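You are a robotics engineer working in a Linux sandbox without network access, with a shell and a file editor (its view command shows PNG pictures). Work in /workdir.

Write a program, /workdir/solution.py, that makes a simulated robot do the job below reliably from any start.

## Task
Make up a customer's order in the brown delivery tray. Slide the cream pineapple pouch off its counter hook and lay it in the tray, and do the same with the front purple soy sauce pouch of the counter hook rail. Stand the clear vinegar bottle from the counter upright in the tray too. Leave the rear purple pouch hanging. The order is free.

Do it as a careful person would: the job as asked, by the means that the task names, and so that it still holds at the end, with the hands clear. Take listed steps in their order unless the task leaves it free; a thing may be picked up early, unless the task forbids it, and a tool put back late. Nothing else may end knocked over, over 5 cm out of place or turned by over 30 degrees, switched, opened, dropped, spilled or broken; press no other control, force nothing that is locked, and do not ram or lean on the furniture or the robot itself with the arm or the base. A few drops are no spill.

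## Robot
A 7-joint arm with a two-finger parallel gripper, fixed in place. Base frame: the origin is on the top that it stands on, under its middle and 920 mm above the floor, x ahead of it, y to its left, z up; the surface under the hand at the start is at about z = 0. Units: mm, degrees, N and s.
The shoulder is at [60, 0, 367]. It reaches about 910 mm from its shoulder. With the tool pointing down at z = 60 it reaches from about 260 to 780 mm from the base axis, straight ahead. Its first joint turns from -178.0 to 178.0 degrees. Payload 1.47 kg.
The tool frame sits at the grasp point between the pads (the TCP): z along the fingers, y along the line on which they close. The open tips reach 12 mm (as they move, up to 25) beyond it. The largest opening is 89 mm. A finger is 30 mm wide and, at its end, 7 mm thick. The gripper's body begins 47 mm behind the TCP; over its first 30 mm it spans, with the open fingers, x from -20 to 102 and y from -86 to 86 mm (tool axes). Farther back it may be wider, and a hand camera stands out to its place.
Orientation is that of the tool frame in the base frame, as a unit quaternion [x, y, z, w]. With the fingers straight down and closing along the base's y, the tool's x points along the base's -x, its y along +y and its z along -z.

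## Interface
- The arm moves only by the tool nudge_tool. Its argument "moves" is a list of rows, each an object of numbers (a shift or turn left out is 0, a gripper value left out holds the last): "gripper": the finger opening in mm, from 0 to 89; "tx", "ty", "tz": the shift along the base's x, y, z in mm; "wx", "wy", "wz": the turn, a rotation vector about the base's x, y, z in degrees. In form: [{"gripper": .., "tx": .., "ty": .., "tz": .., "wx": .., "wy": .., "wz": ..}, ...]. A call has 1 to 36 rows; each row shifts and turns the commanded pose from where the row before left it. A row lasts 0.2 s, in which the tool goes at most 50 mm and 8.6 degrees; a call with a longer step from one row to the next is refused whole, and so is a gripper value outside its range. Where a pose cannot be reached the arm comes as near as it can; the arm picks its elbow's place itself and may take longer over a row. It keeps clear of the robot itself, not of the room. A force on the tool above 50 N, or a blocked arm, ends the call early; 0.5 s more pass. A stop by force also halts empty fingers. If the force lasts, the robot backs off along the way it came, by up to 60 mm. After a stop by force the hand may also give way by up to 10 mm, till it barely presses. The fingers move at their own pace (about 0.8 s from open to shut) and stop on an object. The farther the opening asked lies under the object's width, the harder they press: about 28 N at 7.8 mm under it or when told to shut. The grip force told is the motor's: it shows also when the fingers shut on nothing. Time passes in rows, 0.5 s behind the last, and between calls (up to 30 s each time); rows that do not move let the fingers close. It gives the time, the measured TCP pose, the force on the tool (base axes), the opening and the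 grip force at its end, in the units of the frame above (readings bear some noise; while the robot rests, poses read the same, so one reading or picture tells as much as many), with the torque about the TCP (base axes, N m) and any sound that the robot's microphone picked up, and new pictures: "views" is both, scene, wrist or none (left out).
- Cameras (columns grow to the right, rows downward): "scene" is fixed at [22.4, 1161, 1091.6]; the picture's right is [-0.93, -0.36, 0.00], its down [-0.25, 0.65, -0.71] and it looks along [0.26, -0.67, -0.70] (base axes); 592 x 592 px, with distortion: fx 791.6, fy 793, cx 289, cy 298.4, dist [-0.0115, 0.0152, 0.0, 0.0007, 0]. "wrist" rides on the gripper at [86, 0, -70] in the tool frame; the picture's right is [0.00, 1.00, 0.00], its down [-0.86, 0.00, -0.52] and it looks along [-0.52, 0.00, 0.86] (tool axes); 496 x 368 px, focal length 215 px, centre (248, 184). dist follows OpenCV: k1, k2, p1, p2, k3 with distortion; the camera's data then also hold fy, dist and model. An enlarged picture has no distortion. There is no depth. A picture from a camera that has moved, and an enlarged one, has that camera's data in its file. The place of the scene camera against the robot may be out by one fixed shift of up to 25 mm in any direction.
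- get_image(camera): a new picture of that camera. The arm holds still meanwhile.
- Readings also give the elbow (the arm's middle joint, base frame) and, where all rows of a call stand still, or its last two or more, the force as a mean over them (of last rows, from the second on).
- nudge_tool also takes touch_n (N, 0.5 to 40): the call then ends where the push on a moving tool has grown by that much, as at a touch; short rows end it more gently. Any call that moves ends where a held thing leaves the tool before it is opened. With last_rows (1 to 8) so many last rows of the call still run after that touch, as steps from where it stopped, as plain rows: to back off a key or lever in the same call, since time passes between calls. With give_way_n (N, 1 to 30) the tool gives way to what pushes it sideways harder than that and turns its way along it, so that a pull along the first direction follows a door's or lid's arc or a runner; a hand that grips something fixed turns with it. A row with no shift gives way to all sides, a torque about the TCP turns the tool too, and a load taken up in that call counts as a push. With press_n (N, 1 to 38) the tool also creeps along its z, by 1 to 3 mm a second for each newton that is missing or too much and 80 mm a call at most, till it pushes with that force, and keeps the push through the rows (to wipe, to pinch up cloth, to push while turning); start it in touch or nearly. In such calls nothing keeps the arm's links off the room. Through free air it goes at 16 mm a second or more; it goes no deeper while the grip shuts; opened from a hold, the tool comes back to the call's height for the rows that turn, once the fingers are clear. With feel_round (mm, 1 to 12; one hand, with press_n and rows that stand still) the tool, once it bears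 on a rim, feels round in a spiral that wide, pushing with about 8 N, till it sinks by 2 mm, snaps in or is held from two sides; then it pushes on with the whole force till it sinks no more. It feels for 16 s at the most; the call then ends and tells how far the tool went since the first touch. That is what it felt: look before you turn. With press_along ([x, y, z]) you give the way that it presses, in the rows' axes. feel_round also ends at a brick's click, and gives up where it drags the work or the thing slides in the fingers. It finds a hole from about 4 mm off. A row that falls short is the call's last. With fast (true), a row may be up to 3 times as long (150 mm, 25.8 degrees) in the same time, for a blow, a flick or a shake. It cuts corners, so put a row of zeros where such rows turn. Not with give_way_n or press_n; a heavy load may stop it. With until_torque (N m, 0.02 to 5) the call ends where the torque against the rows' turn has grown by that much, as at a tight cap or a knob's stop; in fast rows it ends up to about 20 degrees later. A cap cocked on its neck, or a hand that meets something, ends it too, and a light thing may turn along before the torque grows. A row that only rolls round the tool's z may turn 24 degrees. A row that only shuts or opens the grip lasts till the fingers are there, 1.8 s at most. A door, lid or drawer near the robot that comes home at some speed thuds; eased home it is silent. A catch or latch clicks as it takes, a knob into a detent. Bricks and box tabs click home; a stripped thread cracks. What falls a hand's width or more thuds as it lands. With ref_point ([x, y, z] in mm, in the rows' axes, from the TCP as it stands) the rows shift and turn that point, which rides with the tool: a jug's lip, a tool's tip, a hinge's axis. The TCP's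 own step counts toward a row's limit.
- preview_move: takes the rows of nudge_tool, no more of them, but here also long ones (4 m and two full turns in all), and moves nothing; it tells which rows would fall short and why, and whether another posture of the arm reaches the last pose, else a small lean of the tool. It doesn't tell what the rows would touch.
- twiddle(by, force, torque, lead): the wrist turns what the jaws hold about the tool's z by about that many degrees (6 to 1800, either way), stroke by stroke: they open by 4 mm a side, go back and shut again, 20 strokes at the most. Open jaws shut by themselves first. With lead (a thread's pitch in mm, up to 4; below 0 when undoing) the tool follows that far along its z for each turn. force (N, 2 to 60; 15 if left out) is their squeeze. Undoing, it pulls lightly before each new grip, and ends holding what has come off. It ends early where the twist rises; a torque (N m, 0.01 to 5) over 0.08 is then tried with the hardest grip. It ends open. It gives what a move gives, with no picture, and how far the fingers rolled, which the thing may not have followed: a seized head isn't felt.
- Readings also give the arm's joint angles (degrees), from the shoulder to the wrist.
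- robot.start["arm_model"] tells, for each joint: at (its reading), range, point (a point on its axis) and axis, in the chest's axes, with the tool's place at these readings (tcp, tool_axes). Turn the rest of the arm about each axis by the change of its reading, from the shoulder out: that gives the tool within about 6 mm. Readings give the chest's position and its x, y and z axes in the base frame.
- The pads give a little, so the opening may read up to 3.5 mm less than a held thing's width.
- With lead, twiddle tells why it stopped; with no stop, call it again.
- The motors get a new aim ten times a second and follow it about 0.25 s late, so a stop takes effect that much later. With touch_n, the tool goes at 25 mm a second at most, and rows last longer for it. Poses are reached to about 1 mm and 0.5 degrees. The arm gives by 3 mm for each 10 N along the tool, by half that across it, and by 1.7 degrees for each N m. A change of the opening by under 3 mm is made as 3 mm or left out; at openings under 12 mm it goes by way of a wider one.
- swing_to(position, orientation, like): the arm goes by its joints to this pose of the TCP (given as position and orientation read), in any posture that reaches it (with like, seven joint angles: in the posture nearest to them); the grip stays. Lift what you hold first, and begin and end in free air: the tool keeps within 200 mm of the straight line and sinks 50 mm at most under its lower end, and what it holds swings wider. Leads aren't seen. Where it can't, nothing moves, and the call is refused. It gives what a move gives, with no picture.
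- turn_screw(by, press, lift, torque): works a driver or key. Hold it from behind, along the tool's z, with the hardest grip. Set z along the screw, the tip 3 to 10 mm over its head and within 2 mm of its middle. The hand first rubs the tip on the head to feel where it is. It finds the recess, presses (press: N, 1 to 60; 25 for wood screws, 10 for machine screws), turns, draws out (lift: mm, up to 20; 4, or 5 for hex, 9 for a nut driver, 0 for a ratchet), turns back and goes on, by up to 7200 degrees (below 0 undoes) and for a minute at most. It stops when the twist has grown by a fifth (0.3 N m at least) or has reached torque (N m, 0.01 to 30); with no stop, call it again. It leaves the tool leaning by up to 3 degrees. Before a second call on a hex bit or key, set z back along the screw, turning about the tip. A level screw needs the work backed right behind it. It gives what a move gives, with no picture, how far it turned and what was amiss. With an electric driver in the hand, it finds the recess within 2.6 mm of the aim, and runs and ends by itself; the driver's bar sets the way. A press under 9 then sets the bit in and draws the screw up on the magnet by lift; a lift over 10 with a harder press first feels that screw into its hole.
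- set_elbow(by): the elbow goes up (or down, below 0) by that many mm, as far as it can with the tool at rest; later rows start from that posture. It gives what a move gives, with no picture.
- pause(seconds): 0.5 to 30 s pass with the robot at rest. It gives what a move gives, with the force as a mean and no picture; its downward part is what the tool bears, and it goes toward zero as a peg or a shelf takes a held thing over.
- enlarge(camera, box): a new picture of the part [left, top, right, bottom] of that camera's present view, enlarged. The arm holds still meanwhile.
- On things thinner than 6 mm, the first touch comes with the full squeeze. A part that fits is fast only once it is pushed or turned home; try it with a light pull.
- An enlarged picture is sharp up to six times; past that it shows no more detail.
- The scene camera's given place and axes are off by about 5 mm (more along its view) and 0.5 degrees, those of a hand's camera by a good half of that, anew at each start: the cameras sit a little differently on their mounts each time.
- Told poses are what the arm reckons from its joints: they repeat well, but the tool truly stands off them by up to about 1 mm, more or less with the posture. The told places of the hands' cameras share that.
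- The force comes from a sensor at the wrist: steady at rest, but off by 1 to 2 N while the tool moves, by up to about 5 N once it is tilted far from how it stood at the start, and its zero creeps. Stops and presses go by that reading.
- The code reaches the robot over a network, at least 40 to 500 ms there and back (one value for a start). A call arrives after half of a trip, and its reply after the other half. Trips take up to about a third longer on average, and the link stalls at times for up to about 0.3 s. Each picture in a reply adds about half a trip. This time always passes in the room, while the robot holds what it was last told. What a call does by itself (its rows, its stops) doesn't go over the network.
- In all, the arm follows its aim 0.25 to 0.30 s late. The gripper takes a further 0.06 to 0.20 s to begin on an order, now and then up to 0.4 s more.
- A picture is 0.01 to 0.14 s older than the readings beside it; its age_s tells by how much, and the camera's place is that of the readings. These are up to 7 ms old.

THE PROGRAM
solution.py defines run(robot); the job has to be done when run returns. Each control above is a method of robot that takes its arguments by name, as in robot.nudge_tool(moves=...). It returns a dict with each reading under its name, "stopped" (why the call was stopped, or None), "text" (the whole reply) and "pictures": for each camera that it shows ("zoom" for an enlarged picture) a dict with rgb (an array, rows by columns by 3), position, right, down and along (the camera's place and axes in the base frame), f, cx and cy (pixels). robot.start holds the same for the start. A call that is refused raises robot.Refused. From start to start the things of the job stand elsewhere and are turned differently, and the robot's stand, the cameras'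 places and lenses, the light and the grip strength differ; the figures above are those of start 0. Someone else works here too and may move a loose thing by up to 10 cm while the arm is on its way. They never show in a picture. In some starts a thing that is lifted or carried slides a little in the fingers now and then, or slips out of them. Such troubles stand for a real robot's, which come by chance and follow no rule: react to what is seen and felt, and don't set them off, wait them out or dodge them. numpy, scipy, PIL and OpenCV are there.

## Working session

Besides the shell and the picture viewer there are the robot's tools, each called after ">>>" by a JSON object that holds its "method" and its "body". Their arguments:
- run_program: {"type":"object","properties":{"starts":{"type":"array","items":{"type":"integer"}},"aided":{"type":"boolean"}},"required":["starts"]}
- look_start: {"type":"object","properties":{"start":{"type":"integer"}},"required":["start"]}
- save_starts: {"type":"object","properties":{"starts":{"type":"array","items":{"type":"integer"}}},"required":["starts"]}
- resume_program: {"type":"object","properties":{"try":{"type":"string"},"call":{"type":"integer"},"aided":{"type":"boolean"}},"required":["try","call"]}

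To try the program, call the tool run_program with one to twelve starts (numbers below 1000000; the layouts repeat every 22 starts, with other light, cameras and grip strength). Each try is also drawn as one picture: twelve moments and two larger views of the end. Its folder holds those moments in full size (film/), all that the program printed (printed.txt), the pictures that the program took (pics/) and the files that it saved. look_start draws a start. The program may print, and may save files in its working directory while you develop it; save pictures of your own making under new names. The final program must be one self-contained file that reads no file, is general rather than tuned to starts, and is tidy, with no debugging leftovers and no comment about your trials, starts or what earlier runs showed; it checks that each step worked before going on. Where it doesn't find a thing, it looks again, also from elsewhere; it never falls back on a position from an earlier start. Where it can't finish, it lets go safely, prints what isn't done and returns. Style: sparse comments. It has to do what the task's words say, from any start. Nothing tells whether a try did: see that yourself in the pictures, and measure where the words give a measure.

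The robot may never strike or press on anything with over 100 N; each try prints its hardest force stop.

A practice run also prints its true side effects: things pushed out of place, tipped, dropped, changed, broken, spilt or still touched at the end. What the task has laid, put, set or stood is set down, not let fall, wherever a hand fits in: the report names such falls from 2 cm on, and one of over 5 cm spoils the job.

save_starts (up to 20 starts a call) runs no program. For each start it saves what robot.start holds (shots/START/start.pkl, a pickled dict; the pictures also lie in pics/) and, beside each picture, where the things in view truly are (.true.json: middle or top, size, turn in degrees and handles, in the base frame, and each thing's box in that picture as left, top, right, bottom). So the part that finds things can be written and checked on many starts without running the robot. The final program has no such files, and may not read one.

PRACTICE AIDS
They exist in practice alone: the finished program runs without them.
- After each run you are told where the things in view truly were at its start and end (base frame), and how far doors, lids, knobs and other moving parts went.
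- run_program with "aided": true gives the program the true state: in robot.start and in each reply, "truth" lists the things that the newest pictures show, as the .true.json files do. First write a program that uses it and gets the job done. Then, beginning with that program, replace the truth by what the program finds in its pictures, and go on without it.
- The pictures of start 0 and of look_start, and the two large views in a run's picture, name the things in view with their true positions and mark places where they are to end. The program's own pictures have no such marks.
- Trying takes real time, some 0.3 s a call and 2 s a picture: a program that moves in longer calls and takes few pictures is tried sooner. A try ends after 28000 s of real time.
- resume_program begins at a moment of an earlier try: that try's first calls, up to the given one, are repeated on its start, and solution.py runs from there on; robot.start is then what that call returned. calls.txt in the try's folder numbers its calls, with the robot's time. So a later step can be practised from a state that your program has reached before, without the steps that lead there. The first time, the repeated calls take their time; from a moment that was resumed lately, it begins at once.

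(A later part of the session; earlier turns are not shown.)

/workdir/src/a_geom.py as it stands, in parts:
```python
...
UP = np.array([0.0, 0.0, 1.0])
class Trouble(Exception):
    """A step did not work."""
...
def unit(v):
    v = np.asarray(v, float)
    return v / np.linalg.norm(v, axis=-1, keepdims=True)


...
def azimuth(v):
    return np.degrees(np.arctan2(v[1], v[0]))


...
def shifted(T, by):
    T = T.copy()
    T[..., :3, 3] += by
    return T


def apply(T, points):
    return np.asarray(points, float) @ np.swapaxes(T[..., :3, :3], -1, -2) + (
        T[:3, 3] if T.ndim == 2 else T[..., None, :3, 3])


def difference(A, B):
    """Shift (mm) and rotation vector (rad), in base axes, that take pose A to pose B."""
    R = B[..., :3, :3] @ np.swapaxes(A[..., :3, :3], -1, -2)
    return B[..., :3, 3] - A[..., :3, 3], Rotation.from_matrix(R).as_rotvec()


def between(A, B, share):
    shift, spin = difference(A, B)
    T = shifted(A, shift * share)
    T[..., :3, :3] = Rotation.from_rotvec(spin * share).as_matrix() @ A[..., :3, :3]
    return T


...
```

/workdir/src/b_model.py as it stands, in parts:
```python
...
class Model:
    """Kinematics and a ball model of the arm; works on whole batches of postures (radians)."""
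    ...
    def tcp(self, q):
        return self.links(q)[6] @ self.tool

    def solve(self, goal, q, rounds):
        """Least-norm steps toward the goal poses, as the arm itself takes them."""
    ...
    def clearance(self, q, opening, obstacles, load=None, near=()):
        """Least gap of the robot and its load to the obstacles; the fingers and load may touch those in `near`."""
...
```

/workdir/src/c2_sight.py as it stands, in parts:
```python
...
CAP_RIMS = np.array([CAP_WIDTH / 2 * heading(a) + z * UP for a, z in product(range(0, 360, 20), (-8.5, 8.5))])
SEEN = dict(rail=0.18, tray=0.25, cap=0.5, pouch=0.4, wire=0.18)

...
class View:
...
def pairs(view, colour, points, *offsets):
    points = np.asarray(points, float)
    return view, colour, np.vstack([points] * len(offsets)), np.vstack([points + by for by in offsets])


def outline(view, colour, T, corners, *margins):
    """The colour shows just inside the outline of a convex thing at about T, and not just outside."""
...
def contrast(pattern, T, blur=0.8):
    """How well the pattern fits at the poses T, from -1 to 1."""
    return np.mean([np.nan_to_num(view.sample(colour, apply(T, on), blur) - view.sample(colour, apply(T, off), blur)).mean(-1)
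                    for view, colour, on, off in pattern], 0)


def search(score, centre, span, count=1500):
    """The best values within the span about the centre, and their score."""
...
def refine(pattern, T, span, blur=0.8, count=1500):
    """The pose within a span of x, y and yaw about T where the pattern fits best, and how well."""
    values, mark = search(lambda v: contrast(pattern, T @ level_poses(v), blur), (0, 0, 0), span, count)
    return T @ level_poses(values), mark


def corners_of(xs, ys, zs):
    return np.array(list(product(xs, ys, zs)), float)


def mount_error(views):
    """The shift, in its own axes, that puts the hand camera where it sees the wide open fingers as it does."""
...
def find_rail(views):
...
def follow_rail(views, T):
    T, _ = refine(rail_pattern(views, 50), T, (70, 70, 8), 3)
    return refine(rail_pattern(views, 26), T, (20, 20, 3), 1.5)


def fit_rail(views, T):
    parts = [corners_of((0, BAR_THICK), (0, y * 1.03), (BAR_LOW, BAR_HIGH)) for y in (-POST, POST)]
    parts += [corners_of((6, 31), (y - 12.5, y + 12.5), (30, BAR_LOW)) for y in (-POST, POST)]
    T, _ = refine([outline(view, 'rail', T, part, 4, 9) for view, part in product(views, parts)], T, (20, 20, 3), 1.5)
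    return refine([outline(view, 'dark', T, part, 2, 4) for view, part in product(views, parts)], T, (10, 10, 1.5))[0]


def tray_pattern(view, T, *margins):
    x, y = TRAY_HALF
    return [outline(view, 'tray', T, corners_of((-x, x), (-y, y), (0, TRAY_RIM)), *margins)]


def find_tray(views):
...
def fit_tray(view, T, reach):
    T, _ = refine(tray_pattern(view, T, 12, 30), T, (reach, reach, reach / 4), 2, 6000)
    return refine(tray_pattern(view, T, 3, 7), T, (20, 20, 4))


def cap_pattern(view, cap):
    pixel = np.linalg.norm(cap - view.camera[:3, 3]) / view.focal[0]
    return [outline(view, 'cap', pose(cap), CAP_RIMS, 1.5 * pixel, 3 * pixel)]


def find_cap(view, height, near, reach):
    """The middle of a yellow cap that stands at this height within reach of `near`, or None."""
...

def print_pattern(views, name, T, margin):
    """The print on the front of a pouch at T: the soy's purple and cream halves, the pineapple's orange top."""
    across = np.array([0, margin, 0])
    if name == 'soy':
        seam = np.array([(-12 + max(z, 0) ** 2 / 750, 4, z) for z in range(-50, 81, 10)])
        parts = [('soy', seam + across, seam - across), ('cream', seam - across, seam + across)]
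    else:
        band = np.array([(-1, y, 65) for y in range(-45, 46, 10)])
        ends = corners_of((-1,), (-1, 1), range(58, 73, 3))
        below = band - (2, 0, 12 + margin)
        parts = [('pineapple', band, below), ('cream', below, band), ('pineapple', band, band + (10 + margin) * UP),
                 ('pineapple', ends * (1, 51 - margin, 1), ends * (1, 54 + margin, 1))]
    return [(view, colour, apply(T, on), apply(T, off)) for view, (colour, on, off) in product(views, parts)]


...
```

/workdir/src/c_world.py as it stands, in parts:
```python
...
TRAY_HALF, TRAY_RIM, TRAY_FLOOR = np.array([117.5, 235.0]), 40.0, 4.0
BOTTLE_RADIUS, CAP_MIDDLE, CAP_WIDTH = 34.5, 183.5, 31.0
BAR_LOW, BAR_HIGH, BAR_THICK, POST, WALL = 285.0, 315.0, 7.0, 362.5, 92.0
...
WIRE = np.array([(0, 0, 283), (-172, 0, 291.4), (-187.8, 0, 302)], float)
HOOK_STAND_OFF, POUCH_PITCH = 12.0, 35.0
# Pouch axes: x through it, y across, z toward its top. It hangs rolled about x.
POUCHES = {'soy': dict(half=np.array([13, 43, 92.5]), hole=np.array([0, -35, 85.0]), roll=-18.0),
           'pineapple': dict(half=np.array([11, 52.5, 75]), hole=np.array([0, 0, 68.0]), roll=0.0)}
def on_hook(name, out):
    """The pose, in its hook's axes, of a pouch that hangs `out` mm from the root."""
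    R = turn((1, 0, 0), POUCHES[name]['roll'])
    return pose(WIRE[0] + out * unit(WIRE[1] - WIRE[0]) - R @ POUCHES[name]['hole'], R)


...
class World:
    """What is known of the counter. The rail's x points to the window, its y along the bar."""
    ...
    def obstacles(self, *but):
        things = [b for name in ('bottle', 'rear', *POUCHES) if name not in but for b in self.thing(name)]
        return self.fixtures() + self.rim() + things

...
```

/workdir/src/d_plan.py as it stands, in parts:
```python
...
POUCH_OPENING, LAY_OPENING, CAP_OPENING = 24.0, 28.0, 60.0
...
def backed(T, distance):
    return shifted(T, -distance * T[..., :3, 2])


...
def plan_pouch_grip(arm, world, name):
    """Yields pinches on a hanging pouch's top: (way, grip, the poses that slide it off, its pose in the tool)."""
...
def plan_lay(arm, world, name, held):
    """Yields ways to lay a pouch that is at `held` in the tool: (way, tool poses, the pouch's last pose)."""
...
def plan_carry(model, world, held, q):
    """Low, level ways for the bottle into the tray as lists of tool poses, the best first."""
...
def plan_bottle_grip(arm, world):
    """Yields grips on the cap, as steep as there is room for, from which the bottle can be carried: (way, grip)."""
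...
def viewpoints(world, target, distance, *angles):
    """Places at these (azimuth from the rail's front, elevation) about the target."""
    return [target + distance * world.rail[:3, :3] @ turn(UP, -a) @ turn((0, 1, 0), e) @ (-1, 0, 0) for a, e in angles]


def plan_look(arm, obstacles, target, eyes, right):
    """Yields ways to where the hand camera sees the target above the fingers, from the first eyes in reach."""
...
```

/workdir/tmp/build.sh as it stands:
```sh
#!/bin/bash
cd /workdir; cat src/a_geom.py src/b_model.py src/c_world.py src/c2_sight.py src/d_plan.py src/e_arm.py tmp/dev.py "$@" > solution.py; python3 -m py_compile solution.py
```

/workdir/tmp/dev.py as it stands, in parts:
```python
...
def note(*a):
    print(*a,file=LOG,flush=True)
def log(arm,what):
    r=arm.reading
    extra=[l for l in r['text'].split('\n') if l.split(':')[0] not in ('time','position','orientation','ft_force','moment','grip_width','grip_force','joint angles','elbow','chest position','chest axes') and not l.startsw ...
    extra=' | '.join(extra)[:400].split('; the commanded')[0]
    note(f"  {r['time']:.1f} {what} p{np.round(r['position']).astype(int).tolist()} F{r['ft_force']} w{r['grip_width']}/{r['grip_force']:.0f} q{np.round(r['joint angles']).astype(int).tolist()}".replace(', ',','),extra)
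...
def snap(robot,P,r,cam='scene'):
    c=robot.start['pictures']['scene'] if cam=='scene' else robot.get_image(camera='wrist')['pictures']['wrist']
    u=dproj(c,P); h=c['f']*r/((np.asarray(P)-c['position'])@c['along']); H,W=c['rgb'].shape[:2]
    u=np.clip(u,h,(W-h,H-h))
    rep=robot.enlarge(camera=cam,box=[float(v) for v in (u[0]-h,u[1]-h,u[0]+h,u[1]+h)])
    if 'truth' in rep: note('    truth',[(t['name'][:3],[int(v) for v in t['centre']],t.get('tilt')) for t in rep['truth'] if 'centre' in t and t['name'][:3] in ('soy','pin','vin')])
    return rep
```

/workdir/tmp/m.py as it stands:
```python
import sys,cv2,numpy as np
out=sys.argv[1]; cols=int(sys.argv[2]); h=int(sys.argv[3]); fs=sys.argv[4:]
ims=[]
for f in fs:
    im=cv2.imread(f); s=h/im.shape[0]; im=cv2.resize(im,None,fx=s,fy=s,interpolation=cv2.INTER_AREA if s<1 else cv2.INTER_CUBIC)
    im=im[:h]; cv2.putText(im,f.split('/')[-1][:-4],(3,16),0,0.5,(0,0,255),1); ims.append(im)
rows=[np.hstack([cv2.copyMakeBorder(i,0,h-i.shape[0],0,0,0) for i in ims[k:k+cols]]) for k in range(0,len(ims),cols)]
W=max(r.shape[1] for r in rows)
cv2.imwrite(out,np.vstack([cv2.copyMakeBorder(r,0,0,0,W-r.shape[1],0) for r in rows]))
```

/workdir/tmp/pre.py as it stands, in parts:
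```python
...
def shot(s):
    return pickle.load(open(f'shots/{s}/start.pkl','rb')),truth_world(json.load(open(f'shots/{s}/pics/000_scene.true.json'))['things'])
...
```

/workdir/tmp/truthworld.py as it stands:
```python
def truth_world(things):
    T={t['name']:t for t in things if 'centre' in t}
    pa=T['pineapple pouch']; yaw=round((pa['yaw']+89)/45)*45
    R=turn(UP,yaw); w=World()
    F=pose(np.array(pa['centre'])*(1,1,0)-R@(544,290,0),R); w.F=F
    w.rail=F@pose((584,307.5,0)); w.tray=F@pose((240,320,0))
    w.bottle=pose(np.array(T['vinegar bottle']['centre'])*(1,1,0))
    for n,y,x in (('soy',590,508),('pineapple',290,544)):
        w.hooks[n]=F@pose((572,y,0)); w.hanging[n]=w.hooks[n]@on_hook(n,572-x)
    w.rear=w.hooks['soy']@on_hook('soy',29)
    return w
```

```bash
cd /workdir && python3 - <<'E'
p='src/c2_sight.py'; s=open(p).read()
i=s.index('def fit_rail'); j=s.index('def tray_pattern')
s=s[:i]+'''def fit_rail(view, T):
    T, mark = follow_rail([view], T)
    parts = [corners_of((0, BAR_THICK), (-POST - 12, POST + 12), (BAR_LOW, BAR_HIGH))]
    for y in (-POST, POST):
        parts += [corners_of((6, 31), (y - 12.5, y + 12.5), (30, BAR_LOW)), corners_of((-24, 60), (y - 25, y + 25), (0, 4))]
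    return refine([outline(view, 'rail', T, part, 4, 9) for part in parts], T, (20, 20, 3), 1.0)[0], mark


'''+s[j:]
i=s.index('def print_pattern')
s=s[:i]+'''def print_pattern(view, name, T, margin):
    """The print on the front of a pouch at T: the soy's purple and cream halves, the pineapple's orange top."""
    across = np.array([0, margin, 0])
    if name == 'soy':
        seam = np.array([(-12 + max(z, 0) ** 2 / 750, 4, z) for z in range(-50, 81, 10)])
        parts = [('soy', seam + across, seam - across), ('cream', seam - across, seam + across)]
    else:
        band = np.array([(-1, y, 65) for y in range(-45, 46, 10)])
        ends = corners_of((-1,), (-1, 1), range(58, 73, 3))
        below = band - (2, 0, 12 + margin)
        parts = [('pineapple', band, below), ('cream', below, band), ('pineapple', band, band + (10 + margin) * UP),
                 ('pineapple', ends * (1, 51 - margin, 1), ends * (1, 54 + margin, 1))]
    return [(view, colour, apply(T, on), apply(T, off)) for colour, on, off in parts]


def find_hook(view, rail, name):
    """The pose of the hook that a pouch hangs on and how far out it hangs, or None."""
    middle = rail @ pose((-HOOK_STAND_OFF, 0, 0))
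    T, mark = refine(print_pattern(view, name, on_hook(name, 85), 12), middle, (80, POST, 0), 1.5, 5000)
    x, y, _ = apply(np.linalg.inv(middle), T[:3, 3])
    hook = fit_hook(view, middle @ pose((0, y, 0)), 85 - x, (4, 35, 1)) if mark > SEEN['pouch'] else None
    return None if hook is None else (hook, fit_pouch(view, hook, name)[0])


def fit_hook(view, hook, out, span):
    shaft, end = np.linspace(WIRE[0] + out * OUTWARD, WIRE[1], 14), np.linspace(WIRE[1], WIRE[2], 5)[:-1]
    pattern = [pairs(view, 'wire', np.vstack([shaft, end, end]), (0, 5, 0), (0, -5, 0), (0, 0, 5), (0, 0, -5))]
    hook, mark = refine(pattern, refine(pattern, hook, span, 1.5, 3000)[0], (3, 3, 1))
    return hook if mark > SEEN['wire'] else None


def fit_pouch(view, hook, name):
    """How far out on its hook the foremost pouch hangs, and whether one shows at all."""
    pattern = [part for margin in (3, 7) for part in print_pattern(view, name, on_hook(name, 0), margin)]
    (out,), mark = search(lambda outs: contrast(pattern, hook @ pose(outs * OUTWARD), 1.5), [95], [85], 200)
    return out, mark > SEEN['pouch']


'''
s=s.replace("pouch=0.4,","pouch=0.33,")
open(p,'w').write(s)
p='src/c_world.py'; s=open(p).read()
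s=s.replace("HOOK_STAND_OFF, POUCH_PITCH =","OUTWARD = unit(WIRE[1] - WIRE[0])\nHOOK_STAND_OFF, POUCH_PITCH =").replace("out * unit(WIRE[1] - WIRE[0]) - R","out * OUTWARD - R")
open(p,'w').write(s)
E
cat > src/e_arm.py <<'E'
# ---------------------------------------------------------------- moving

def rows_between(A, B, step, spin_step):
    shift, spin = difference(A, B)
    spin = np.degrees(spin)
    n = int(max(np.linalg.norm(shift) / step, np.linalg.norm(spin) / spin_step)) + 1
    return [dict(zip(('tx', 'ty', 'tz', 'wx', 'wy', 'wz'), (np.r_[shift, spin] / n).tolist()))] * n


class Arm:
    def __init__(self, robot):
        self.robot, self.model, self.reading = robot, Model(robot.start), robot.start

    @property
    def pose(self):
        return pose(self.reading['position'], Rotation.from_quat(self.reading['orientation']).as_matrix())

    @property
    def q(self):
        return np.radians(self.reading['joint angles'])

    @property
    def width(self):
        return self.reading['grip_width']

    def rows(self, poses, step, spin_step):
        return [row for A, B in zip([self.pose, *poses], poses) for row in rows_between(A, B, step, spin_step)]

    def reaches(self, *poses):
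        text = self.robot.preview_move(moves=self.rows(poses, 1000, 170))['text']
        if 'fall short' in text: note('PREVIEW', text[:300])  # DEV
        return 'fall short' not in text

    def attempt(self, *poses, step=30.0, spin_step=6.0, **options):
        """Straight moves through the poses. Returns why the arm didn't get there, or None."""
        rows = self.rows(poses, step, spin_step)
        for k in range(0, len(rows), 36):
            self.reading = self.robot.nudge_tool(moves=rows[k:k + 36], **options)
            log(self, 'move')  # DEV
            if self.reading['stopped']:
                return self.reading['stopped']
        shift, spin = difference(self.pose, poses[-1])
        return 'out of reach' if np.linalg.norm(shift) > 12 or np.linalg.norm(spin) > 0.12 else None

    def move(self, *poses, **options):
        why = self.attempt(*poses, **options)
        if why:
            raise Trouble(f'the arm stopped: {why}')

    def grip(self, opening, wait=0.0):
        self.reading = self.robot.nudge_tool(moves=[{'gripper': float(opening)}])
        if wait:
            self.reading = self.robot.pause(seconds=wait)
        log(self, f'grip {opening}')  # DEV

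    def swing(self, way):
        """Joint moves through the postures, in hops short enough to stay on the checked line."""
        for goal in way:
            start = self.q
            hops = int(np.abs((goal - start) * (1, 1, 1, 1, 0.7, 0.7, 0.3)).max() / 0.6) + 1
            for q in np.linspace(start, goal, hops + 1)[1:]:
                T = self.model.tcp(q)
                try:
                    self.reading = self.robot.swing_to(position=T[:3, 3].tolist(), like=np.degrees(q).tolist(),
                                                       orientation=Rotation.from_matrix(T[:3, :3]).as_quat().tolist())
                except self.robot.Refused:
                    note('REFUSED')  # DEV
                    self.move(*self.model.tcp(np.linspace(self.q, q, 5)[1:]))
                log(self, f'swing dq {np.degrees(np.abs(self.q - q).max()):.1f}')  # DEV
                if self.reading['stopped']:
                    raise Trouble(f'the arm stopped: {self.reading["stopped"]}')


E
cat > src/f_job.py <<'E'
# ---------------------------------------------------------------- the job

class Job:
    def __init__(self, robot):
        self.robot, self.arm, self.world = robot, Arm(robot), World()
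        self.gain, self.mount, self.scene_error = None, np.eye(4), np.eye(4)
        self.rear_out = None

    # Looking

    def hand_view(self):
        picture = self.robot.get_image(camera='wrist')['pictures']['wrist']
        view = View(picture, self.gain)
        view.camera = view.camera @ self.mount
        keep(picture, view)  # DEV
        return view

    def scene_view(self):
        view = View(self.robot.get_image(camera='scene')['pictures']['scene'])
        view.camera = self.scene_error @ view.camera
        return view

    def look(self, target, distance, *angles, right=np.zeros(3)):
        """The hand camera's view of the target from the first (azimuth, elevation) that is in reach."""
        eyes = viewpoints(self.world, target, distance, *angles)
        for way in plan_look(self.arm, self.world.obstacles(), target, eyes, right):
            self.arm.swing(way)
            return self.hand_view()
        raise Trouble('no place to look from')

    def overview(self, attempt=0):
        angles = [(0, 66), (20, 66), (-20, 66), (0, 56)]
        angles = angles[attempt % 4:] + angles[:attempt % 4]
        return self.look(apply(self.world.rail, (-225, 0, 60)), 620, *angles, right=self.world.rail[:3, 1])

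    def find_counter(self):
        """The rail and the tray, roughly, from the fixed camera."""
        views = [View(self.robot.start['pictures']['scene'])]
        for _ in range(3):
            (rail, rail_mark), (tray, tray_mark) = find_rail(views), find_tray(views)
            note('coarse', round(rail_mark, 2), round(tray_mark, 2))  # DEV
            if rail_mark > SEEN['rail'] and tray_mark > SEEN['tray']:
                self.world.rail, self.world.tray = rail, tray
                return
            here = self.arm.pose
            self.arm.attempt(shifted(here, 70 * UP - 0.12 * here[:3, 3] * (1, 1, 0)))
            views = [self.scene_view(), self.hand_view()]
        raise Trouble("the hook rail and the tray can't be seen")

    def survey(self):
        world = self.world
        self.find_counter()
        for attempt in range(4):
            view = self.overview(attempt)
            if attempt == 0:
                self.gain, self.mount = view.gain, mount_error([view, View(self.robot.start['pictures']['wrist'])])
                view.camera = view.camera @ self.mount
            (rail, rail_mark), (tray, tray_mark) = fit_rail(view, world.rail), fit_tray(view, world.tray, 130)
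            note('fine', round(rail_mark, 2), round(tray_mark, 2), self.mount[:3, 3])  # DEV
            if rail_mark < SEEN['rail'] or tray_mark < SEEN['tray']:
                continue
            world.rail, world.tray = rail, tray
            scene = self.scene_view()
            seen, mark = fit_tray(scene, tray, 70)
            note('scene tray', round(mark, 2), seen[:3, 3] - tray[:3, 3])  # DEV
            self.scene_error = tray @ np.linalg.inv(seen) @ self.scene_error
            self.find_bottle(view)
            for name in POUCHES:
                found = find_hook(view, rail, name)
                if found:
                    self.hang(name, *found)
            tell(world)  # DEV
            if len(world.hooks) == len(POUCHES) and world.bottle is not None:
                return
        raise Trouble("the things of the order can't all be seen")

    def hang(self, name, hook, out):
        self.world.hooks[name], self.world.hanging[name] = hook, hook @ on_hook(name, out)
        if name == 'soy':
            self.world.rear = hook @ on_hook(name, out - POUCH_PITCH)

    def find_bottle(self, view, near=None, reach=600):
        cap = find_cap(view, CAP_MIDDLE, apply(self.world.rail, (-200, 0, 0)) if near is None else near, reach)
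        if cap is not None:
            self.world.bottle = pose(cap * (1, 1, 0))
        return cap is not None

    def cap_offset(self):
        """How far across its view the hand camera sees the cap from where it should be; None if it isn't there."""
        view, cap = self.hand_view(), apply(self.world.bottle, CAP_MIDDLE * UP)
        pattern, across = cap_pattern(view, cap), view.camera[:3, :2].T
        by, mark = search(lambda by: contrast(pattern, pose(cap + by @ across)), (0, 0), (14, 14))
        note('cap offset', by, round(mark, 2))  # DEV
        return by @ across if mark > 0.3 and np.linalg.norm(by) < 10 else None

    def tray_moved(self):
        view, tray = self.scene_view(), self.world.tray
        seen, mark = fit_tray(view, tray, 120)
        shift, spin = difference(tray, seen)
        moved = (np.linalg.norm(shift) + TRAY_HALF[1] * np.linalg.norm(spin) > 14
                 and mark > refine(tray_pattern(view, tray, 3, 7), tray, (5, 5, 1))[1] + 0.1)
        note('tray check', shift, round(np.degrees(spin[2]), 1), round(mark, 2), moved)  # DEV
        if moved:
            self.world.tray = seen
        return moved

    def measure_pouch(self, name):
        """The hook from its front, and the pouch's place along it from the side."""
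        world = self.world
        hook = world.hooks[name]
        hole = apply(world.hanging[name], POUCHES[name]['hole'])
        out = apply(np.linalg.inv(hook), hole) @ OUTWARD - WIRE[0] @ OUTWARD
        target = hole - 35 * hook[:3, 0] - 30 * UP
        side = -1 if name == 'soy' else 1
        view = self.look(target, 270, (0, 60), (0, 48), (0, 72), (-15, 60), (15, 60))
        front = fit_hook(view, hook, out, (6, 14, 3))
        view = self.look(target, 270, (side * 52, 38), (side * 52, 50), (side * 40, 38), (-side * 45, 45))
        beside = fit_hook(view, hook, out, (6, 14, 3))
        if front is None or beside is None:
            raise Trouble(f"the {name} pouch's hook can't be seen")
        out, shows = fit_pouch(view, beside, name)
        if not shows:
            raise Trouble(f"the {name} pouch isn't on its hook")
        self.hang(name, front, out + (beside[:3, 3] - front[:3, 3]) @ front[:3, :3] @ OUTWARD)
        tell(world)  # DEV

    # The bottle

    def approach_bottle(self):
        """Brings the open fingers before the cap; returns the grip."""
        arm, world = self.arm, self.world
        for _ in range(4):
            cap = apply(world.bottle, CAP_MIDDLE * UP)
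            if not self.find_bottle(self.look(cap, 300, (0, 48), (40, 48), (-40, 48), (0, 35)), cap, 160):
                raise Trouble("the bottle isn't where it was")
            tell(world)  # DEV
            for way, grip in plan_bottle_grip(arm, world):
                arm.swing(way)
                if arm.reaches(grip, shifted(grip, 15 * UP)):
                    break
            else:
                raise Trouble('no free way to the bottle')
            offset = self.cap_offset()
            if offset is not None:
                world.bottle = shifted(world.bottle, offset * (1, 1, 0))
                return shifted(grip, offset * (1, 1, 0))
            note('BOTTLE MOVED')  # DEV
        raise Trouble("the bottle doesn't stay put")

    def holds_cap(self):
        if abs(self.arm.width - CAP_WIDTH) > 4:
            raise Trouble("the bottle isn't in the fingers")

    def place_bottle(self):
        arm, world = self.arm, self.world
        arm.grip(CAP_OPENING)
        grip = self.approach_bottle()
        arm.move(grip, step=10, touch_n=8)
        arm.grip(0, wait=0.6)
        self.holds_cap()
        held = np.linalg.inv(arm.pose) @ world.bottle
        self.tray_moved()
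        for _ in range(3):
            path = next((p for p in plan_carry(arm.model, world, held, arm.q) if arm.reaches(*p)), None)
            if path is None:
                raise Trouble('no free way for the bottle')
            arm.move(path[0], step=10)
            self.holds_cap()
            arm.move(*path[1:-1], step=20, spin_step=4)
            self.holds_cap()
            if not self.tray_moved():
                break
        arm.attempt(shifted(path[-1], 12 * UP), step=5, touch_n=4) or arm.attempt(shifted(path[-1], -16 * UP), step=1.5, touch_n=3)
        self.holds_cap()
        world.bottle = pose((arm.pose @ held)[:3, 3] * (1, 1, 0) + TRAY_FLOOR * UP)
        note('foot', (arm.pose @ held)[:3, 3])  # DEV
        arm.grip(CAP_OPENING)
        arm.move(backed(arm.pose, 70))
        if self.cap_offset() is None:
            raise Trouble("the bottle doesn't stand")

    # The pouches

    def holds_pouch(self, name):
        if self.arm.width < 0.6:
            raise Trouble(f"the {name} pouch isn't in the fingers")

    def unhook(self, name):
        arm, world = self.arm, self.world
        arm.grip(POUCH_OPENING)
        self.measure_pouch(name)
        for way, grip, slide, held in plan_pouch_grip(arm, world, name):
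            arm.swing(way)
            if arm.reaches(grip, *slide):
                break
        else:
            raise Trouble(f'no free way to the {name} pouch')
        arm.move(grip, step=10, touch_n=10)
        arm.grip(0, wait=1.0)
        snap(self.robot, grip[:3, 3], 100)  # DEV
        for T in slide:
            self.holds_pouch(name)
            arm.move(T, step=4, touch_n=10)
        self.holds_pouch(name)
        del world.hanging[name]
        return held

    def lay(self, name, held):
        arm, world = self.arm, self.world
        self.tray_moved()
        for _ in range(3):
            for way, path, flat in plan_lay(arm, world, name, held):
                arm.swing(way)
                self.holds_pouch(name)
                if arm.reaches(*path[1:], backed(path[-1], 45)):
                    break
            else:
                raise Trouble(f'no free way to lay the {name} pouch')
            if not self.tray_moved():
                break
        note('flat', flat[:3, 3], azimuth(flat[:3, 2]), flat[2, 0])  # DEV
        arm.move(*path[1:], step=12)
        self.holds_pouch(name)
        snap(self.robot, flat[:3, 3], 150)  # DEV
        arm.grip(LAY_OPENING)
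        arm.move(backed(path[-1], 45), step=8)
        arm.move(shifted(arm.pose, 60 * UP))
        world.lying[name] = flat

    def run(self):
        self.survey()
        self.place_bottle()
        for name in POUCHES:
            self.lay(name, self.unhook(name))
            self.look(self.world.tray[:3, 3], 420, (0, 80), (180, 80), (0, 65))  # DEV
        self.arm.grip(89)
        self.overview()


def run(robot):
    try:
        Job(robot).run()
    except Trouble as trouble:
        print(f'Not done: {trouble}.')
        note('TROUBLE', trouble)  # DEV
        robot.get_image(camera='scene'); robot.get_image(camera='wrist')  # DEV
E
cat >> tmp/dev.py <<'E'
import pickle
KEPT=[]
def keep(picture,view):
    KEPT.append((picture,view.camera,view.gain)); note('   view',len(KEPT)-1)
    pickle.dump(KEPT,open('views.pkl','wb'))
def tell(w):
    note('  world rail',w.rail[:2,3],round(azimuth(w.rail[:3,0]),1),'tray',w.tray[:2,3],round(azimuth(w.tray[:3,0]),1),'bottle',None if w.bottle is None else w.bottle[:2,3],
         {n:(h[:2,3],round(azimuth(h[:3,0]),1)) for n,h in w.hooks.items()},{n:h[:3,3] for n,h in w.hanging.items()})
E
sed -i 's#src/e_arm.py tmp/dev.py#src/e_arm.py src/f_job.py tmp/dev.py#' tmp/build.sh && tmp/build.sh && echo ok
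```

```text
ok
```

>>> {"method": "run_program", "body": {"starts": [0,4,13,17]}}

```text
start 0: the program ran to its end; ended at 193 s after 102 calls; force stops 0; side effects: none; picture: runs/014_start0/film.png
truly, at the start (base frame, mm): soy sauce pouch middle [508.0, 597.0, 194.0], turned -89.0 degrees; delivery tray top [240.0, 320.0, 4.0], turned 0.0 degrees; pineapple pouch middle [544.0, 290.0, 216.0], turned -89.0 degrees; vinegar bottle middle [575.0, 143.0, 94.0], turned 2.0 degrees; delivery tray middle [240.0, 320.0, 20.0], turned 0.0 degrees; coconut milk pouch middle [225.0, 650.0, 9.0], turned -84.0 degrees
truly, at the end (base frame, mm): soy sauce pouch middle [321.0, 227.0, 31.0]; delivery tray top [240.0, 320.0, 4.0], turned 0.0 degrees; pineapple pouch middle [235.0, 138.0, 11.0]; vinegar bottle middle [188.0, 488.0, 98.0], turned 63.0 degrees; bottle cap middle [188.0, 488.0, 187.0], turned 63.0 degrees; third counter hook middle [486.0, 292.0, 295.0], turned -90.0 degrees

start 4: the program ran to its end; ended at 154 s after 96 calls; force stops 0; side effects: none; picture: runs/014_start4/film.png
truly, at the start (base frame, mm): soy sauce pouch middle [53.0, 558.0, 194.0], turned 1.0 degrees; delivery tray top [330.0, 290.0, 4.0], turned 90.0 degrees; pineapple pouch middle [360.0, 594.0, 216.0], turned 1.0 degrees; vinegar bottle middle [730.0, 460.0, 94.0], turned 2.0 degrees; third counter hook middle [360.0, 536.0, 294.0], turned 0.0 degrees; first counter hook middle [60.0, 536.0, 294.0], turned 0.0 degrees; delivery tray middle [330.0, 290.0, 20.0], turned 90.0 degrees
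truly, at the end (base frame, mm): soy sauce pouch middle [340.0, 316.0, 13.0]; delivery tray top [330.0, 290.0, 4.0], turned 90.0 degrees; pineapple pouch middle [176.0, 287.0, 11.0]; vinegar bottle middle [501.0, 237.0, 98.0], turned 62.0 degrees; bottle cap middle [501.0, 237.0, 187.0], turned 62.0 degrees; third counter hook middle [362.0, 536.0, 295.0], turned 0.0 degrees

start 13: the program ran to its end; ended at 87 s after 52 calls; force stops 0; side effects: soy pack is still touched; picture: runs/014_start13/film.png
truly, at the start (base frame, mm): soy sauce pouch middle [781.0, 63.0, 194.0], turned -134.0 degrees; delivery tray top [396.0, 57.0, 4.0], turned -45.0 degrees; pineapple pouch middle [590.0, -179.0, 216.0], turned -134.0 degrees; vinegar bottle middle [221.0, -407.0, 94.0], turned -12.0 degrees; third counter hook middle [549.0, -139.0, 294.0], turned -135.0 degrees; bottle cap middle [221.0, -407.0, 183.0], turned -12.0 degrees
truly, at the end (base frame, mm): soy sauce pouch middle [373.0, 70.0, 69.0]; delivery tray top [396.0, 57.0, 4.0], turned -45.0 degrees; pineapple pouch middle [589.0, -179.0, 216.0], turned -134.0 degrees; vinegar bottle middle [477.0, 216.0, 98.0], turned -12.0 degrees; delivery tray middle [396.0, 57.0, 20.0], turned -45.0 degrees; bottle cap middle [477.0, 216.0, 187.0], turned -12.0 degrees; coconut milk pouch middle [619.0, 301.0, 9.0], turned -129.0 degrees; third counter hook middle [549.0, -139.0, 295.0], turned -135.0 degrees; peanut bag middle [141.0, -141.0, 10.0], turned -137.0 degrees; soy sauce pouch middle [806.0, 38.0, 192.0], turned -134.0 degrees; first counter hook middle [761.0, 74.0, 294.0], turned -135.0 degrees; spare hook middle [114.0, -221.0, 9.0], turned -9.0 degrees
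truly, parts that move: shop scale tare button slides from 0 (shut) to 2 (open) mm: -0 at the start, -0 to -0 on the way, -0 at the end
Not done: the arm stopped: stopped in row 16: the arm was blocked (forearm on something outside); the commanded pose is now the measured one.

start 17: the program ran to its end; ended at 164 s after 81 calls; force stops 0; side effects: pine pack is still touched; picture: runs/014_start17/film.png
truly, at the start (base frame, mm): soy sauce pouch middle [508.0, 697.0, 194.0], turned -89.0 degrees; delivery tray top [240.0, 420.0, 4.0], turned 0.0 degrees; pineapple pouch middle [544.0, 390.0, 216.0], turned -89.0 degrees; vinegar bottle middle [600.0, 207.0, 94.0], turned 143.0 degrees; third counter hook middle [486.0, 390.0, 294.0], turned -90.0 degrees; bottle cap middle [600.0, 207.0, 183.0], turned 143.0 degrees
truly, at the end (base frame, mm): soy sauce pouch middle [248.0, 338.0, 13.0]; delivery tray top [240.0, 420.0, 4.0], turned 0.0 degrees; pineapple pouch middle [343.0, 388.0, 273.0]; vinegar bottle middle [188.0, 503.0, 98.0], turned -159.0 degrees; third counter hook middle [486.0, 390.0, 295.0], turned -90.0 degrees; bottle cap middle [188.0, 503.0, 187.0], turned -159.0 degrees; first counter hook middle [486.0, 690.0, 294.0], turned -90.0 degrees; delivery tray middle [240.0, 420.0, 20.0], turned 0.0 degrees; soy sauce pouch middle [543.0, 697.0, 192.0], turned -88.0 degrees
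Not done: no free way to lay the pineapple pouch.
```

```bash
cd /workdir && for s in 0 4 13 17; do echo == $s; grep -v -E '^  [0-9]+\.[0-9] |^   view' runs/014_start$s/log.txt | sed 's/array//g' | cut -c1-260; done; tail -8 runs/014_start13/log.txt | cut -c1-250; tail -n 30 runs/014_start17/log.txt | grep -E '^  [0-9]' | tail -4
```

```text
== 0
coarse 0.5 0.76
fine 0.36 0.73 [-3.3  1.6  1.4]
scene tray 0.76 [  4.8 -11.6   0. ]
  world rail [584.2 309. ] 0.4 tray [243.3 319.1] 0.0 bottle [581.  144.1] {'soy': (([577.3, 589.9]), np.float64(0.1)), 'pineapple': (([575.8, 290.7]), np.float64(0.1))} {'soy': ([514.6, 596.8, 194.4]), 'pineapple': ([547.9, 290.7, 216.4])}
  world rail [584.2 309. ] 0.4 tray [243.3 319.1] 0.0 bottle [579.3 143.8] {'soy': (([577.3, 589.9]), np.float64(0.1)), 'pineapple': (([575.8, 290.7]), np.float64(0.1))} {'soy': ([514.6, 596.8, 194.4]), 'pineapple': ([547.9, 290.7, 216.4])}
cap offset [1.2 2. ] 0.77
tray check [ 0.  -0.1  0. ] 0.0 0.76 False
tray check [-0.   0.3  0. ] -0.0 0.72 False
foot [187.4 491.3   4.5]
cap offset [-1.2  2.1] 0.84
  world rail [584.2 309. ] 0.4 tray [243.3 319.1] 0.0 bottle [187.4 491.3] {'soy': (([574.9, 588.2]), np.float64(0.5)), 'pineapple': (([575.8, 290.7]), np.float64(0.1))} {'soy': ([507.4, 594.7, 194.6]), 'pineapple': ([547.9, 290.7, 216.4])}
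tray check [0.1 0.7 0. ] -0.1 0.76 False
tray check [-1.6  0.3  0. ] -0.8 0.65 False
flat [273.3 334.2  17. ] -89.95130788049732 -1.0
  world rail [584.2 309. ] 0.4 tray [243.3 319.1] 0.0 bottle [187.4 491.3] {'soy': (([574.9, 588.2]), np.float64(0.5)), 'pineapple': (([568.5, 286.4]), np.float64(-0.1))} {'pineapple': ([544.1, 286.4, 216.2])}
tray check [-0.4 -0.2  0. ] -0.2 0.69 False
tray check [-0.5 -0.6  0. ] -0.3 0.69 False
flat [258.5 154.1  15. ] 0.0486921195026858 1.0
== 4
coarse 0.59 0.72
fine 0.39 0.81 [-1.8 -1.9  2.3]
scene tray 0.72 [-7.4 -4.4  0. ]
  world rail [338.5 628.8] 90.0 tray [329.3 289. ] 90.1 bottle [726.4 460.3] {'soy': (([ 61.7, 623.6]), np.float64(89.8)), 'pineapple': (([359.5, 623.8]), np.float64(90.2))} {'soy': ([ 54.4, 559.8, 194.5]), 'pineapple': ([359.6, 591.3, 216.6])}
  world rail [338.5 628.8] 90.0 tray [329.3 289. ] 90.1 bottle [728.4 458.5] {'soy': (([ 61.7, 623.6]), np.float64(89.8)), 'pineapple': (([359.5, 623.8]), np.float64(90.2))} {'soy': ([ 54.4, 559.8, 194.5]), 'pineapple': ([359.6, 591.3, 216.6])}
cap offset [-0.8 -1.5] 0.91
tray check [ 1.1 -1.9  0. ] -0.5 0.46 False
tray check [-0.1  0.6  0. ] -0.1 0.64 False
foot [500.5 233.9   3.8]
cap offset [ 0.8 -2.2] 0.89
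  world rail [338.5 628.8] 90.0 tray [329.3 289. ] 90.1 bottle [500.5 233.9] {'soy': (([ 61.1, 618.9]), np.float64(89.9)), 'pineapple': (([359.5, 623.8]), np.float64(90.2))} {'soy': ([ 54. , 560. , 194.2]), 'pineapple': ([359.6, 591.3, 216.6])}
tray check [ 0.2 -0.2  0. ] 0.0 0.68 False
tray check [ 1.2 -0.2  0. ] 0.0 0.65 False
flat [344.2 319.1  17. ] 0.13621220971907672 0.9999999999999997
  world rail [338.5 628.8] 90.0 tray [329.3 289. ] 90.1 bottle [500.5 233.9] {'soy': (([ 61.1, 618.9]), np.float64(89.9)), 'pineapple': (([360.1, 622.4]), np.float64(90.1))} {'pineapple': ([360.2, 596. , 216.3])}
tray check [ 0.7 -0.3  0. ] -0.0 0.66 False
tray check [ 0.3 -0.8  0. ] 0.2 0.67 False
flat [179.3 288.7  15. ] 90.13621220971909 -0.9999999999999997
== 13
coarse 0.43 0.68
fine 0.31 0.55 [0.6 3.3 4.8]
scene tray 0.68 [ -6.6 -15.3   0. ]
  world rail [ 628.9 -195.9] -44.7 tray [394.5  54.6] -44.7 bottle [ 222.6 -409.4] {'soy': (([818.6,   7.9]), np.float64(-46.4)), 'pineapple': (([ 609.5, -202.2]), np.float64(-45.1))} {'soy': ([780.8,  57.8, 194.4]), 'pineapple': ([ 588.3, -180.8,  216.5])}
  world rail [ 628.9 -195.9] -44.7 tray [394.5  54.6] -44.7 bottle [ 223.1 -409.6] {'soy': (([818.6,   7.9]), np.float64(-46.4)), 'pineapple': (([ 609.5, -202.2]), np.float64(-45.1))} {'soy': ([780.8,  57.8, 194.4]), 'pineapple': ([ 588.3, -180.8,  216.5])}
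cap offset [-3.6 -0.1] 0.85
tray check [-0.1  0.1  0. ] 0.0 0.67 False
tray check [-0.7  0.9  0. ] -0.2 0.62 False
foot [476.7 214.8   4.2]
cap offset [ 0.2 -0.5] 0.85
  world rail [ 628.9 -195.9] -44.7 tray [394.5  54.6] -44.7 bottle [476.7 214.8] {'soy': (([817.9,  13.1]), np.float64(-45.0)), 'pineapple': (([ 609.5, -202.2]), np.float64(-45.1))} {'soy': ([781.8,  59.2, 194.2]), 'pineapple': ([ 588.3, -180.8,  216.5])}
tray check [-0.   0.1  0. ] 0.0 0.68 False
tray check [0.  0.3 0. ] 0.0 0.67 False
flat [405.1  65.3  17. ] 60.302318588157085 -1.0000000000000002
TROUBLE the arm stopped: stopped in row 16: the arm was blocked (forearm on something outside); the commanded pose is now the measured one
== 17
coarse 0.51 0.87
fine 0.32 0.7 [1.7 2.2 1.7]
scene tray 0.87 [-0.6 15.9  0. ]
  world rail [578.3 407.4] 0.4 tray [240.  416.7] -0.1 bottle [592.2 210.1] {'soy': (([570.8, 683.8]), np.float64(-1.6)), 'pineapple': (([572.3, 389.7]), np.float64(0.3))} {'soy': ([509. , 692.5, 194.4]), 'pineapple': ([543.1, 389.6, 216.4])}
  world rail [578.3 407.4] 0.4 tray [240.  416.7] -0.1 bottle [599.6 208. ] {'soy': (([570.8, 683.8]), np.float64(-1.6)), 'pineapple': (([572.3, 389.7]), np.float64(0.3))} {'soy': ([509. , 692.5, 194.4]), 'pineapple': ([543.1, 389.6, 216.4])}
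cap offset [-0.7  1.1] 0.78
tray check [-0.2 -0.3  0. ] 0.0 0.88 False
tray check [0.2 0.1 0. ] -0.0 0.77 False
foot [185.6 502.7   4.6]
cap offset [-0.7  1.1] 0.69
  world rail [578.3 407.4] 0.4 tray [240.  416.7] -0.1 bottle [185.6 502.7] {'soy': (([571.8, 688.6]), np.float64(0.0)), 'pineapple': (([572.3, 389.7]), np.float64(0.3))} {'soy': ([509.2, 695.6, 194.4]), 'pineapple': ([543.1, 389.6, 216.4])}
tray check [0.1 0.1 0. ] -0.0 0.85 False
tray check [ 0.1 -0.2  0. ] 0.3 0.81 False
flat [255.  326.7  17. ] 74.9450345018655 -0.9999999999999998
  world rail [578.3 407.4] 0.4 tray [240.  416.7] -0.1 bottle [185.6 502.7] {'soy': (([571.8, 688.6]), np.float64(0.0)), 'pineapple': (([571.2, 389.4]), np.float64(-0.0))} {'pineapple': ([542.2, 389.4, 216.4])}
tray check [ 0.1 -0.1  0. ] -0.0 0.85 False
TROUBLE no free way to lay the pineapple pouch
  78.0 move p[646,172,317] F[-2.2,-1.7,-4.2] w1.5/24 q[2,12,8,117,72,32,-89] 
tray check [-0.   0.1  0. ] 0.0 0.68 False
  80.3 swing dq 0.8 p[503,66,301] F[-1.2,-1.1,-2.9] w1.5/25 q[22,-11,-23,138,35,43,-102] 
  82.0 swing dq 0.4 p[317,40,210] F[-0.9,-1.3,-2.3] w1.5/25 q[44,-33,-56,159,-2,54,-114] 
tray check [0.  0.3 0. ] 0.0 0.67 False
flat [405.1  65.3  17. ] 60.302318588157085 -1.0000000000000002
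  87.0 move p[404,77,125] F[-0.8,-0.8,-0.9] w1.5/24 q[128,-31,-127,131,-4,56,-100] the forearm leant on something, up to 33 N | stops so far: 1 | stopped in row 16: the arm was blocked (forearm on something outside)
TROUBLE the arm stopped: stopped in row 16: the arm was blocked (forearm on something outside); the commanded pose is now the measured one
  153.4 move p[400,418,293] F[0.6,-1.3,-1.2] w1.5/25 q[45,38,12,68,-8,99,-37] 
  155.1 move p[390,418,299] F[-0.8,-0.5,-2.0] w1.5/25 q[43,45,13,56,-4,110,-40] 
  158.3 move p[373,418,312] F[0.2,-1.1,-0.6] w1.5/24 q[43,43,14,59,-3,111,-39] 
  161.5 move p[342,418,343] F[0.1,-0.4,-0.3] w1.5/25 q[47,27,14,78,-8,99,-30] 
```

View /workdir/runs/014_start13/film.png

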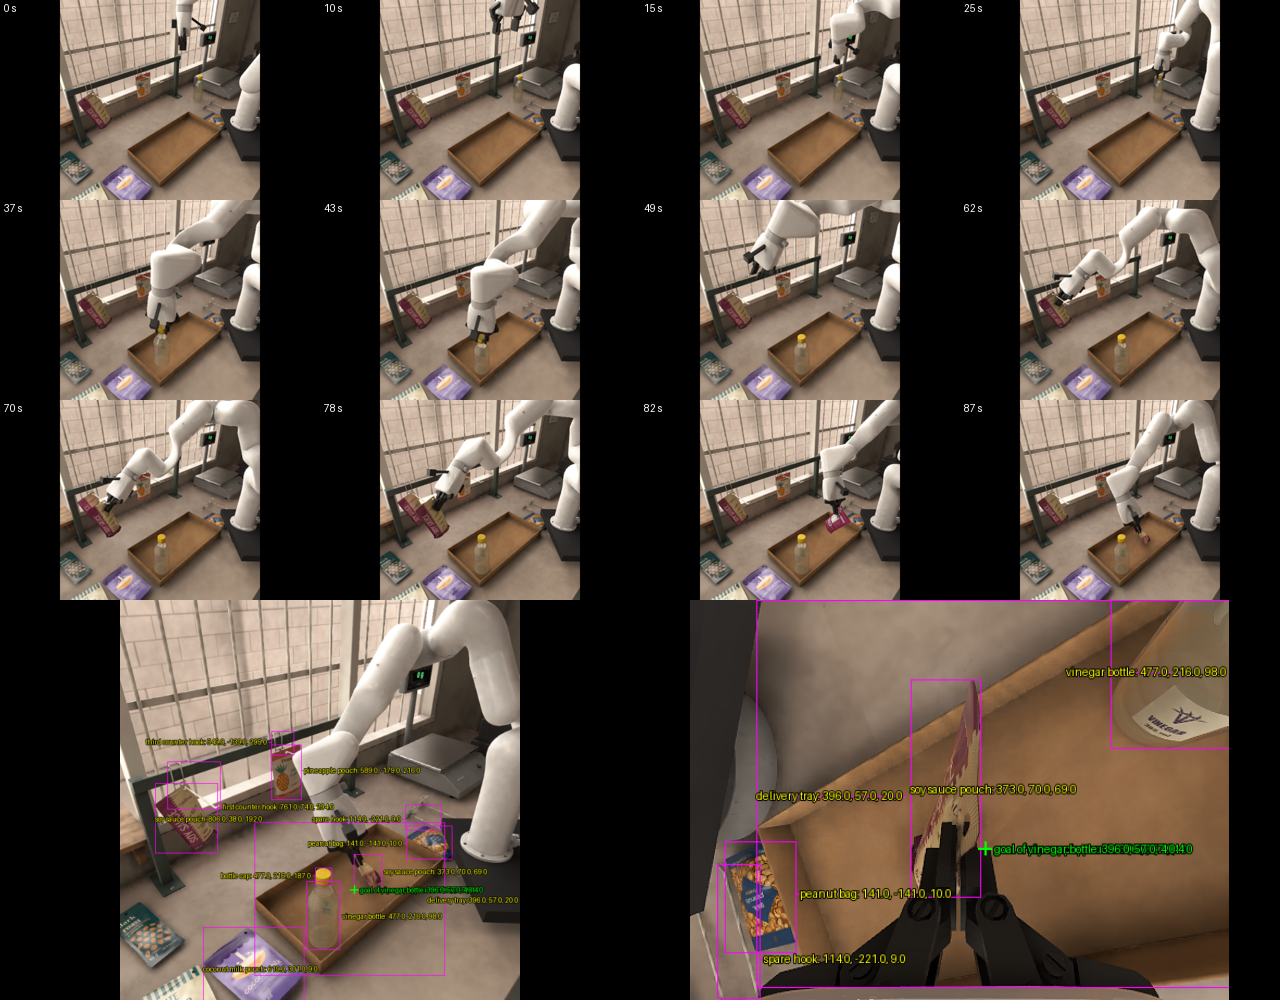

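```bash
cd /workdir && ls runs/014_start0/pics | grep png | tr '\n' ' '; grep -A12 '^flat' runs/014_start0/log.txt | cut -c1-200 | head -16; cat > tmp/s6.py <<'E'
exec(open('tmp/pre.py').read())
st,w=shot(13); M=Model(st); w.bottle=pose((477,216,4)); w.hanging.pop('soy')
q=np.radians([128,-31,-127,131,-4,56,-100])
for b in w.obstacles():
    c=M.clearance(q,2,[b])
    if c<30: print(b[0][:3,3],b[1],c)
q0=np.radians([44,-33,-56,159,-2,54,-114])[None]; A=M.tcp(q0); B=M.tcp(q[None])
print(np.degrees(M.limits).T)
for k in np.linspace(0,1,9)[1:]:
    q0,ok=M.solve(between(A,B,k),q0,3); print(np.degrees(q0[0]),ok,M.clearance(q0,2,w.obstacles()))
E
python3 tmp/s6.py; python3 tmp/m.py tmp/v.png 3 440 $(ls runs/014_start0/pics/*.png | tail -14 | grep -E 'zoom|wrist' | tail -9)
```

```text
000_scene.png 000_wrist.png 002_wrist.png 003_scene.png 008_wrist.png 017_wrist.png 022_scene.png 027_scene.png 033_wrist.png 041_wrist.png 045_wrist.png 055_zoom.png 065_scene.png 071_scene.png 074_zoom.png 081_wrist.png 085_wrist.png 088_wrist.png 096_zoom.png 105_scene.png 111_scene.png 113_zoom.png 121_wrist.png 127_wrist.png flat [273.3 334.2  17. ] -89.95130788049732 -1.0
  110.0 move p[250,293,42] F[-1.7,-1.0,-1.3] w1.6/24 q[76,24,-6,147,-98,33,32] 
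  112.0 grip 28.0 p[250,292,42] F[-1.3,-1.5,-1.6] w28.2/0 q[76,24,-6,148,-98,33,32] 
  114.2 move p[223,293,78] F[-1.0,-0.9,-2.7] w28.2/0 q[78,15,-3,153,-88,35,24] 
  115.9 move p[223,292,137] F[-1.1,-1.0,-2.9] w28.2/0 q[77,0,-1,158,-74,37,8] 
  117.7 swing dq 3.5 p[259,276,245] F[-0.8,-0.8,-1.4] w28.2/0 q[74,-24,-8,158,-42,45,-24] 
  119.4 swing dq 1.5 p[216,266,328] F[-0.3,0.0,-0.3] w28.2/0 q[78,-47,-20,157,-11,55,-54] 
   view 6
  121.6 grip 24.0 p[217,265,328] F[0.1,0.0,-0.6] w24.0/0 q[78,-47,-21,157,-11,55,-55] 
  123.2 swing dq 1.0 p[434,229,414] F[-1.3,-0.4,-1.4] w24.0/0 q[56,-32,-22,142,-18,38,-60] 
   view 7
  125.4 swing dq 0.7 p[431,286,406] F[-0.9,-0.4,-1.1] w24.0/0 q[58,-14,-11,124,-29,58,-40] 
  126.9 swing dq 0.4 p[414,354,401] F[-0.8,-0.6,-1.4] w24.0/0 q[62,4,0,106,-41,78,-20] 
--
flat [258.5 154.1  15. ] 0.0486921195026858 1.0
  169.8 move p[306,126,42] F[1.5,1.2,0.9] w1.6/24 q[26,28,0,137,3,48,130] 
[ 549.  -138.   287.2] [ 0.   0.  86.1] 14.702206209412623
[482.6 -71.6 296.7] [0.  0.  9.5] -1.064518832114338
[[-175. -116. -175.   -3. -175.  -95. -175.]
 [ 175.  118.  175.  181.  175.  178.  175.]]
[  50.3  -27.   -59.8  156.3    1.7   52.7 -115.3] [ True] [77.8]
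[  57.5  -20.4  -64.6  153.2    6.6   52.2 -117.6] [ True] [59.2]
[  66.7  -12.5  -71.5  149.8   13.8   52.9 -121.9] [ True] [41.9]
[  77.5    6.7  -80.3  145.    33.1   59.8 -135.8] [ True] [26.9]
[  67.4   17.2  -69.7  140.3   40.6   65.4 -140.3] [ True] [14.7]
[  62.2   23.7  -64.1  136.    44.    69.1 -141.2] [ True] [8.5]
[  58.2   29.1  -60.   131.8   46.1   72.1 -141. ] [ True] [9.5]
[  55.    33.8  -56.6  127.4   47.4   74.8 -140.1] [ True] [15.9]
```

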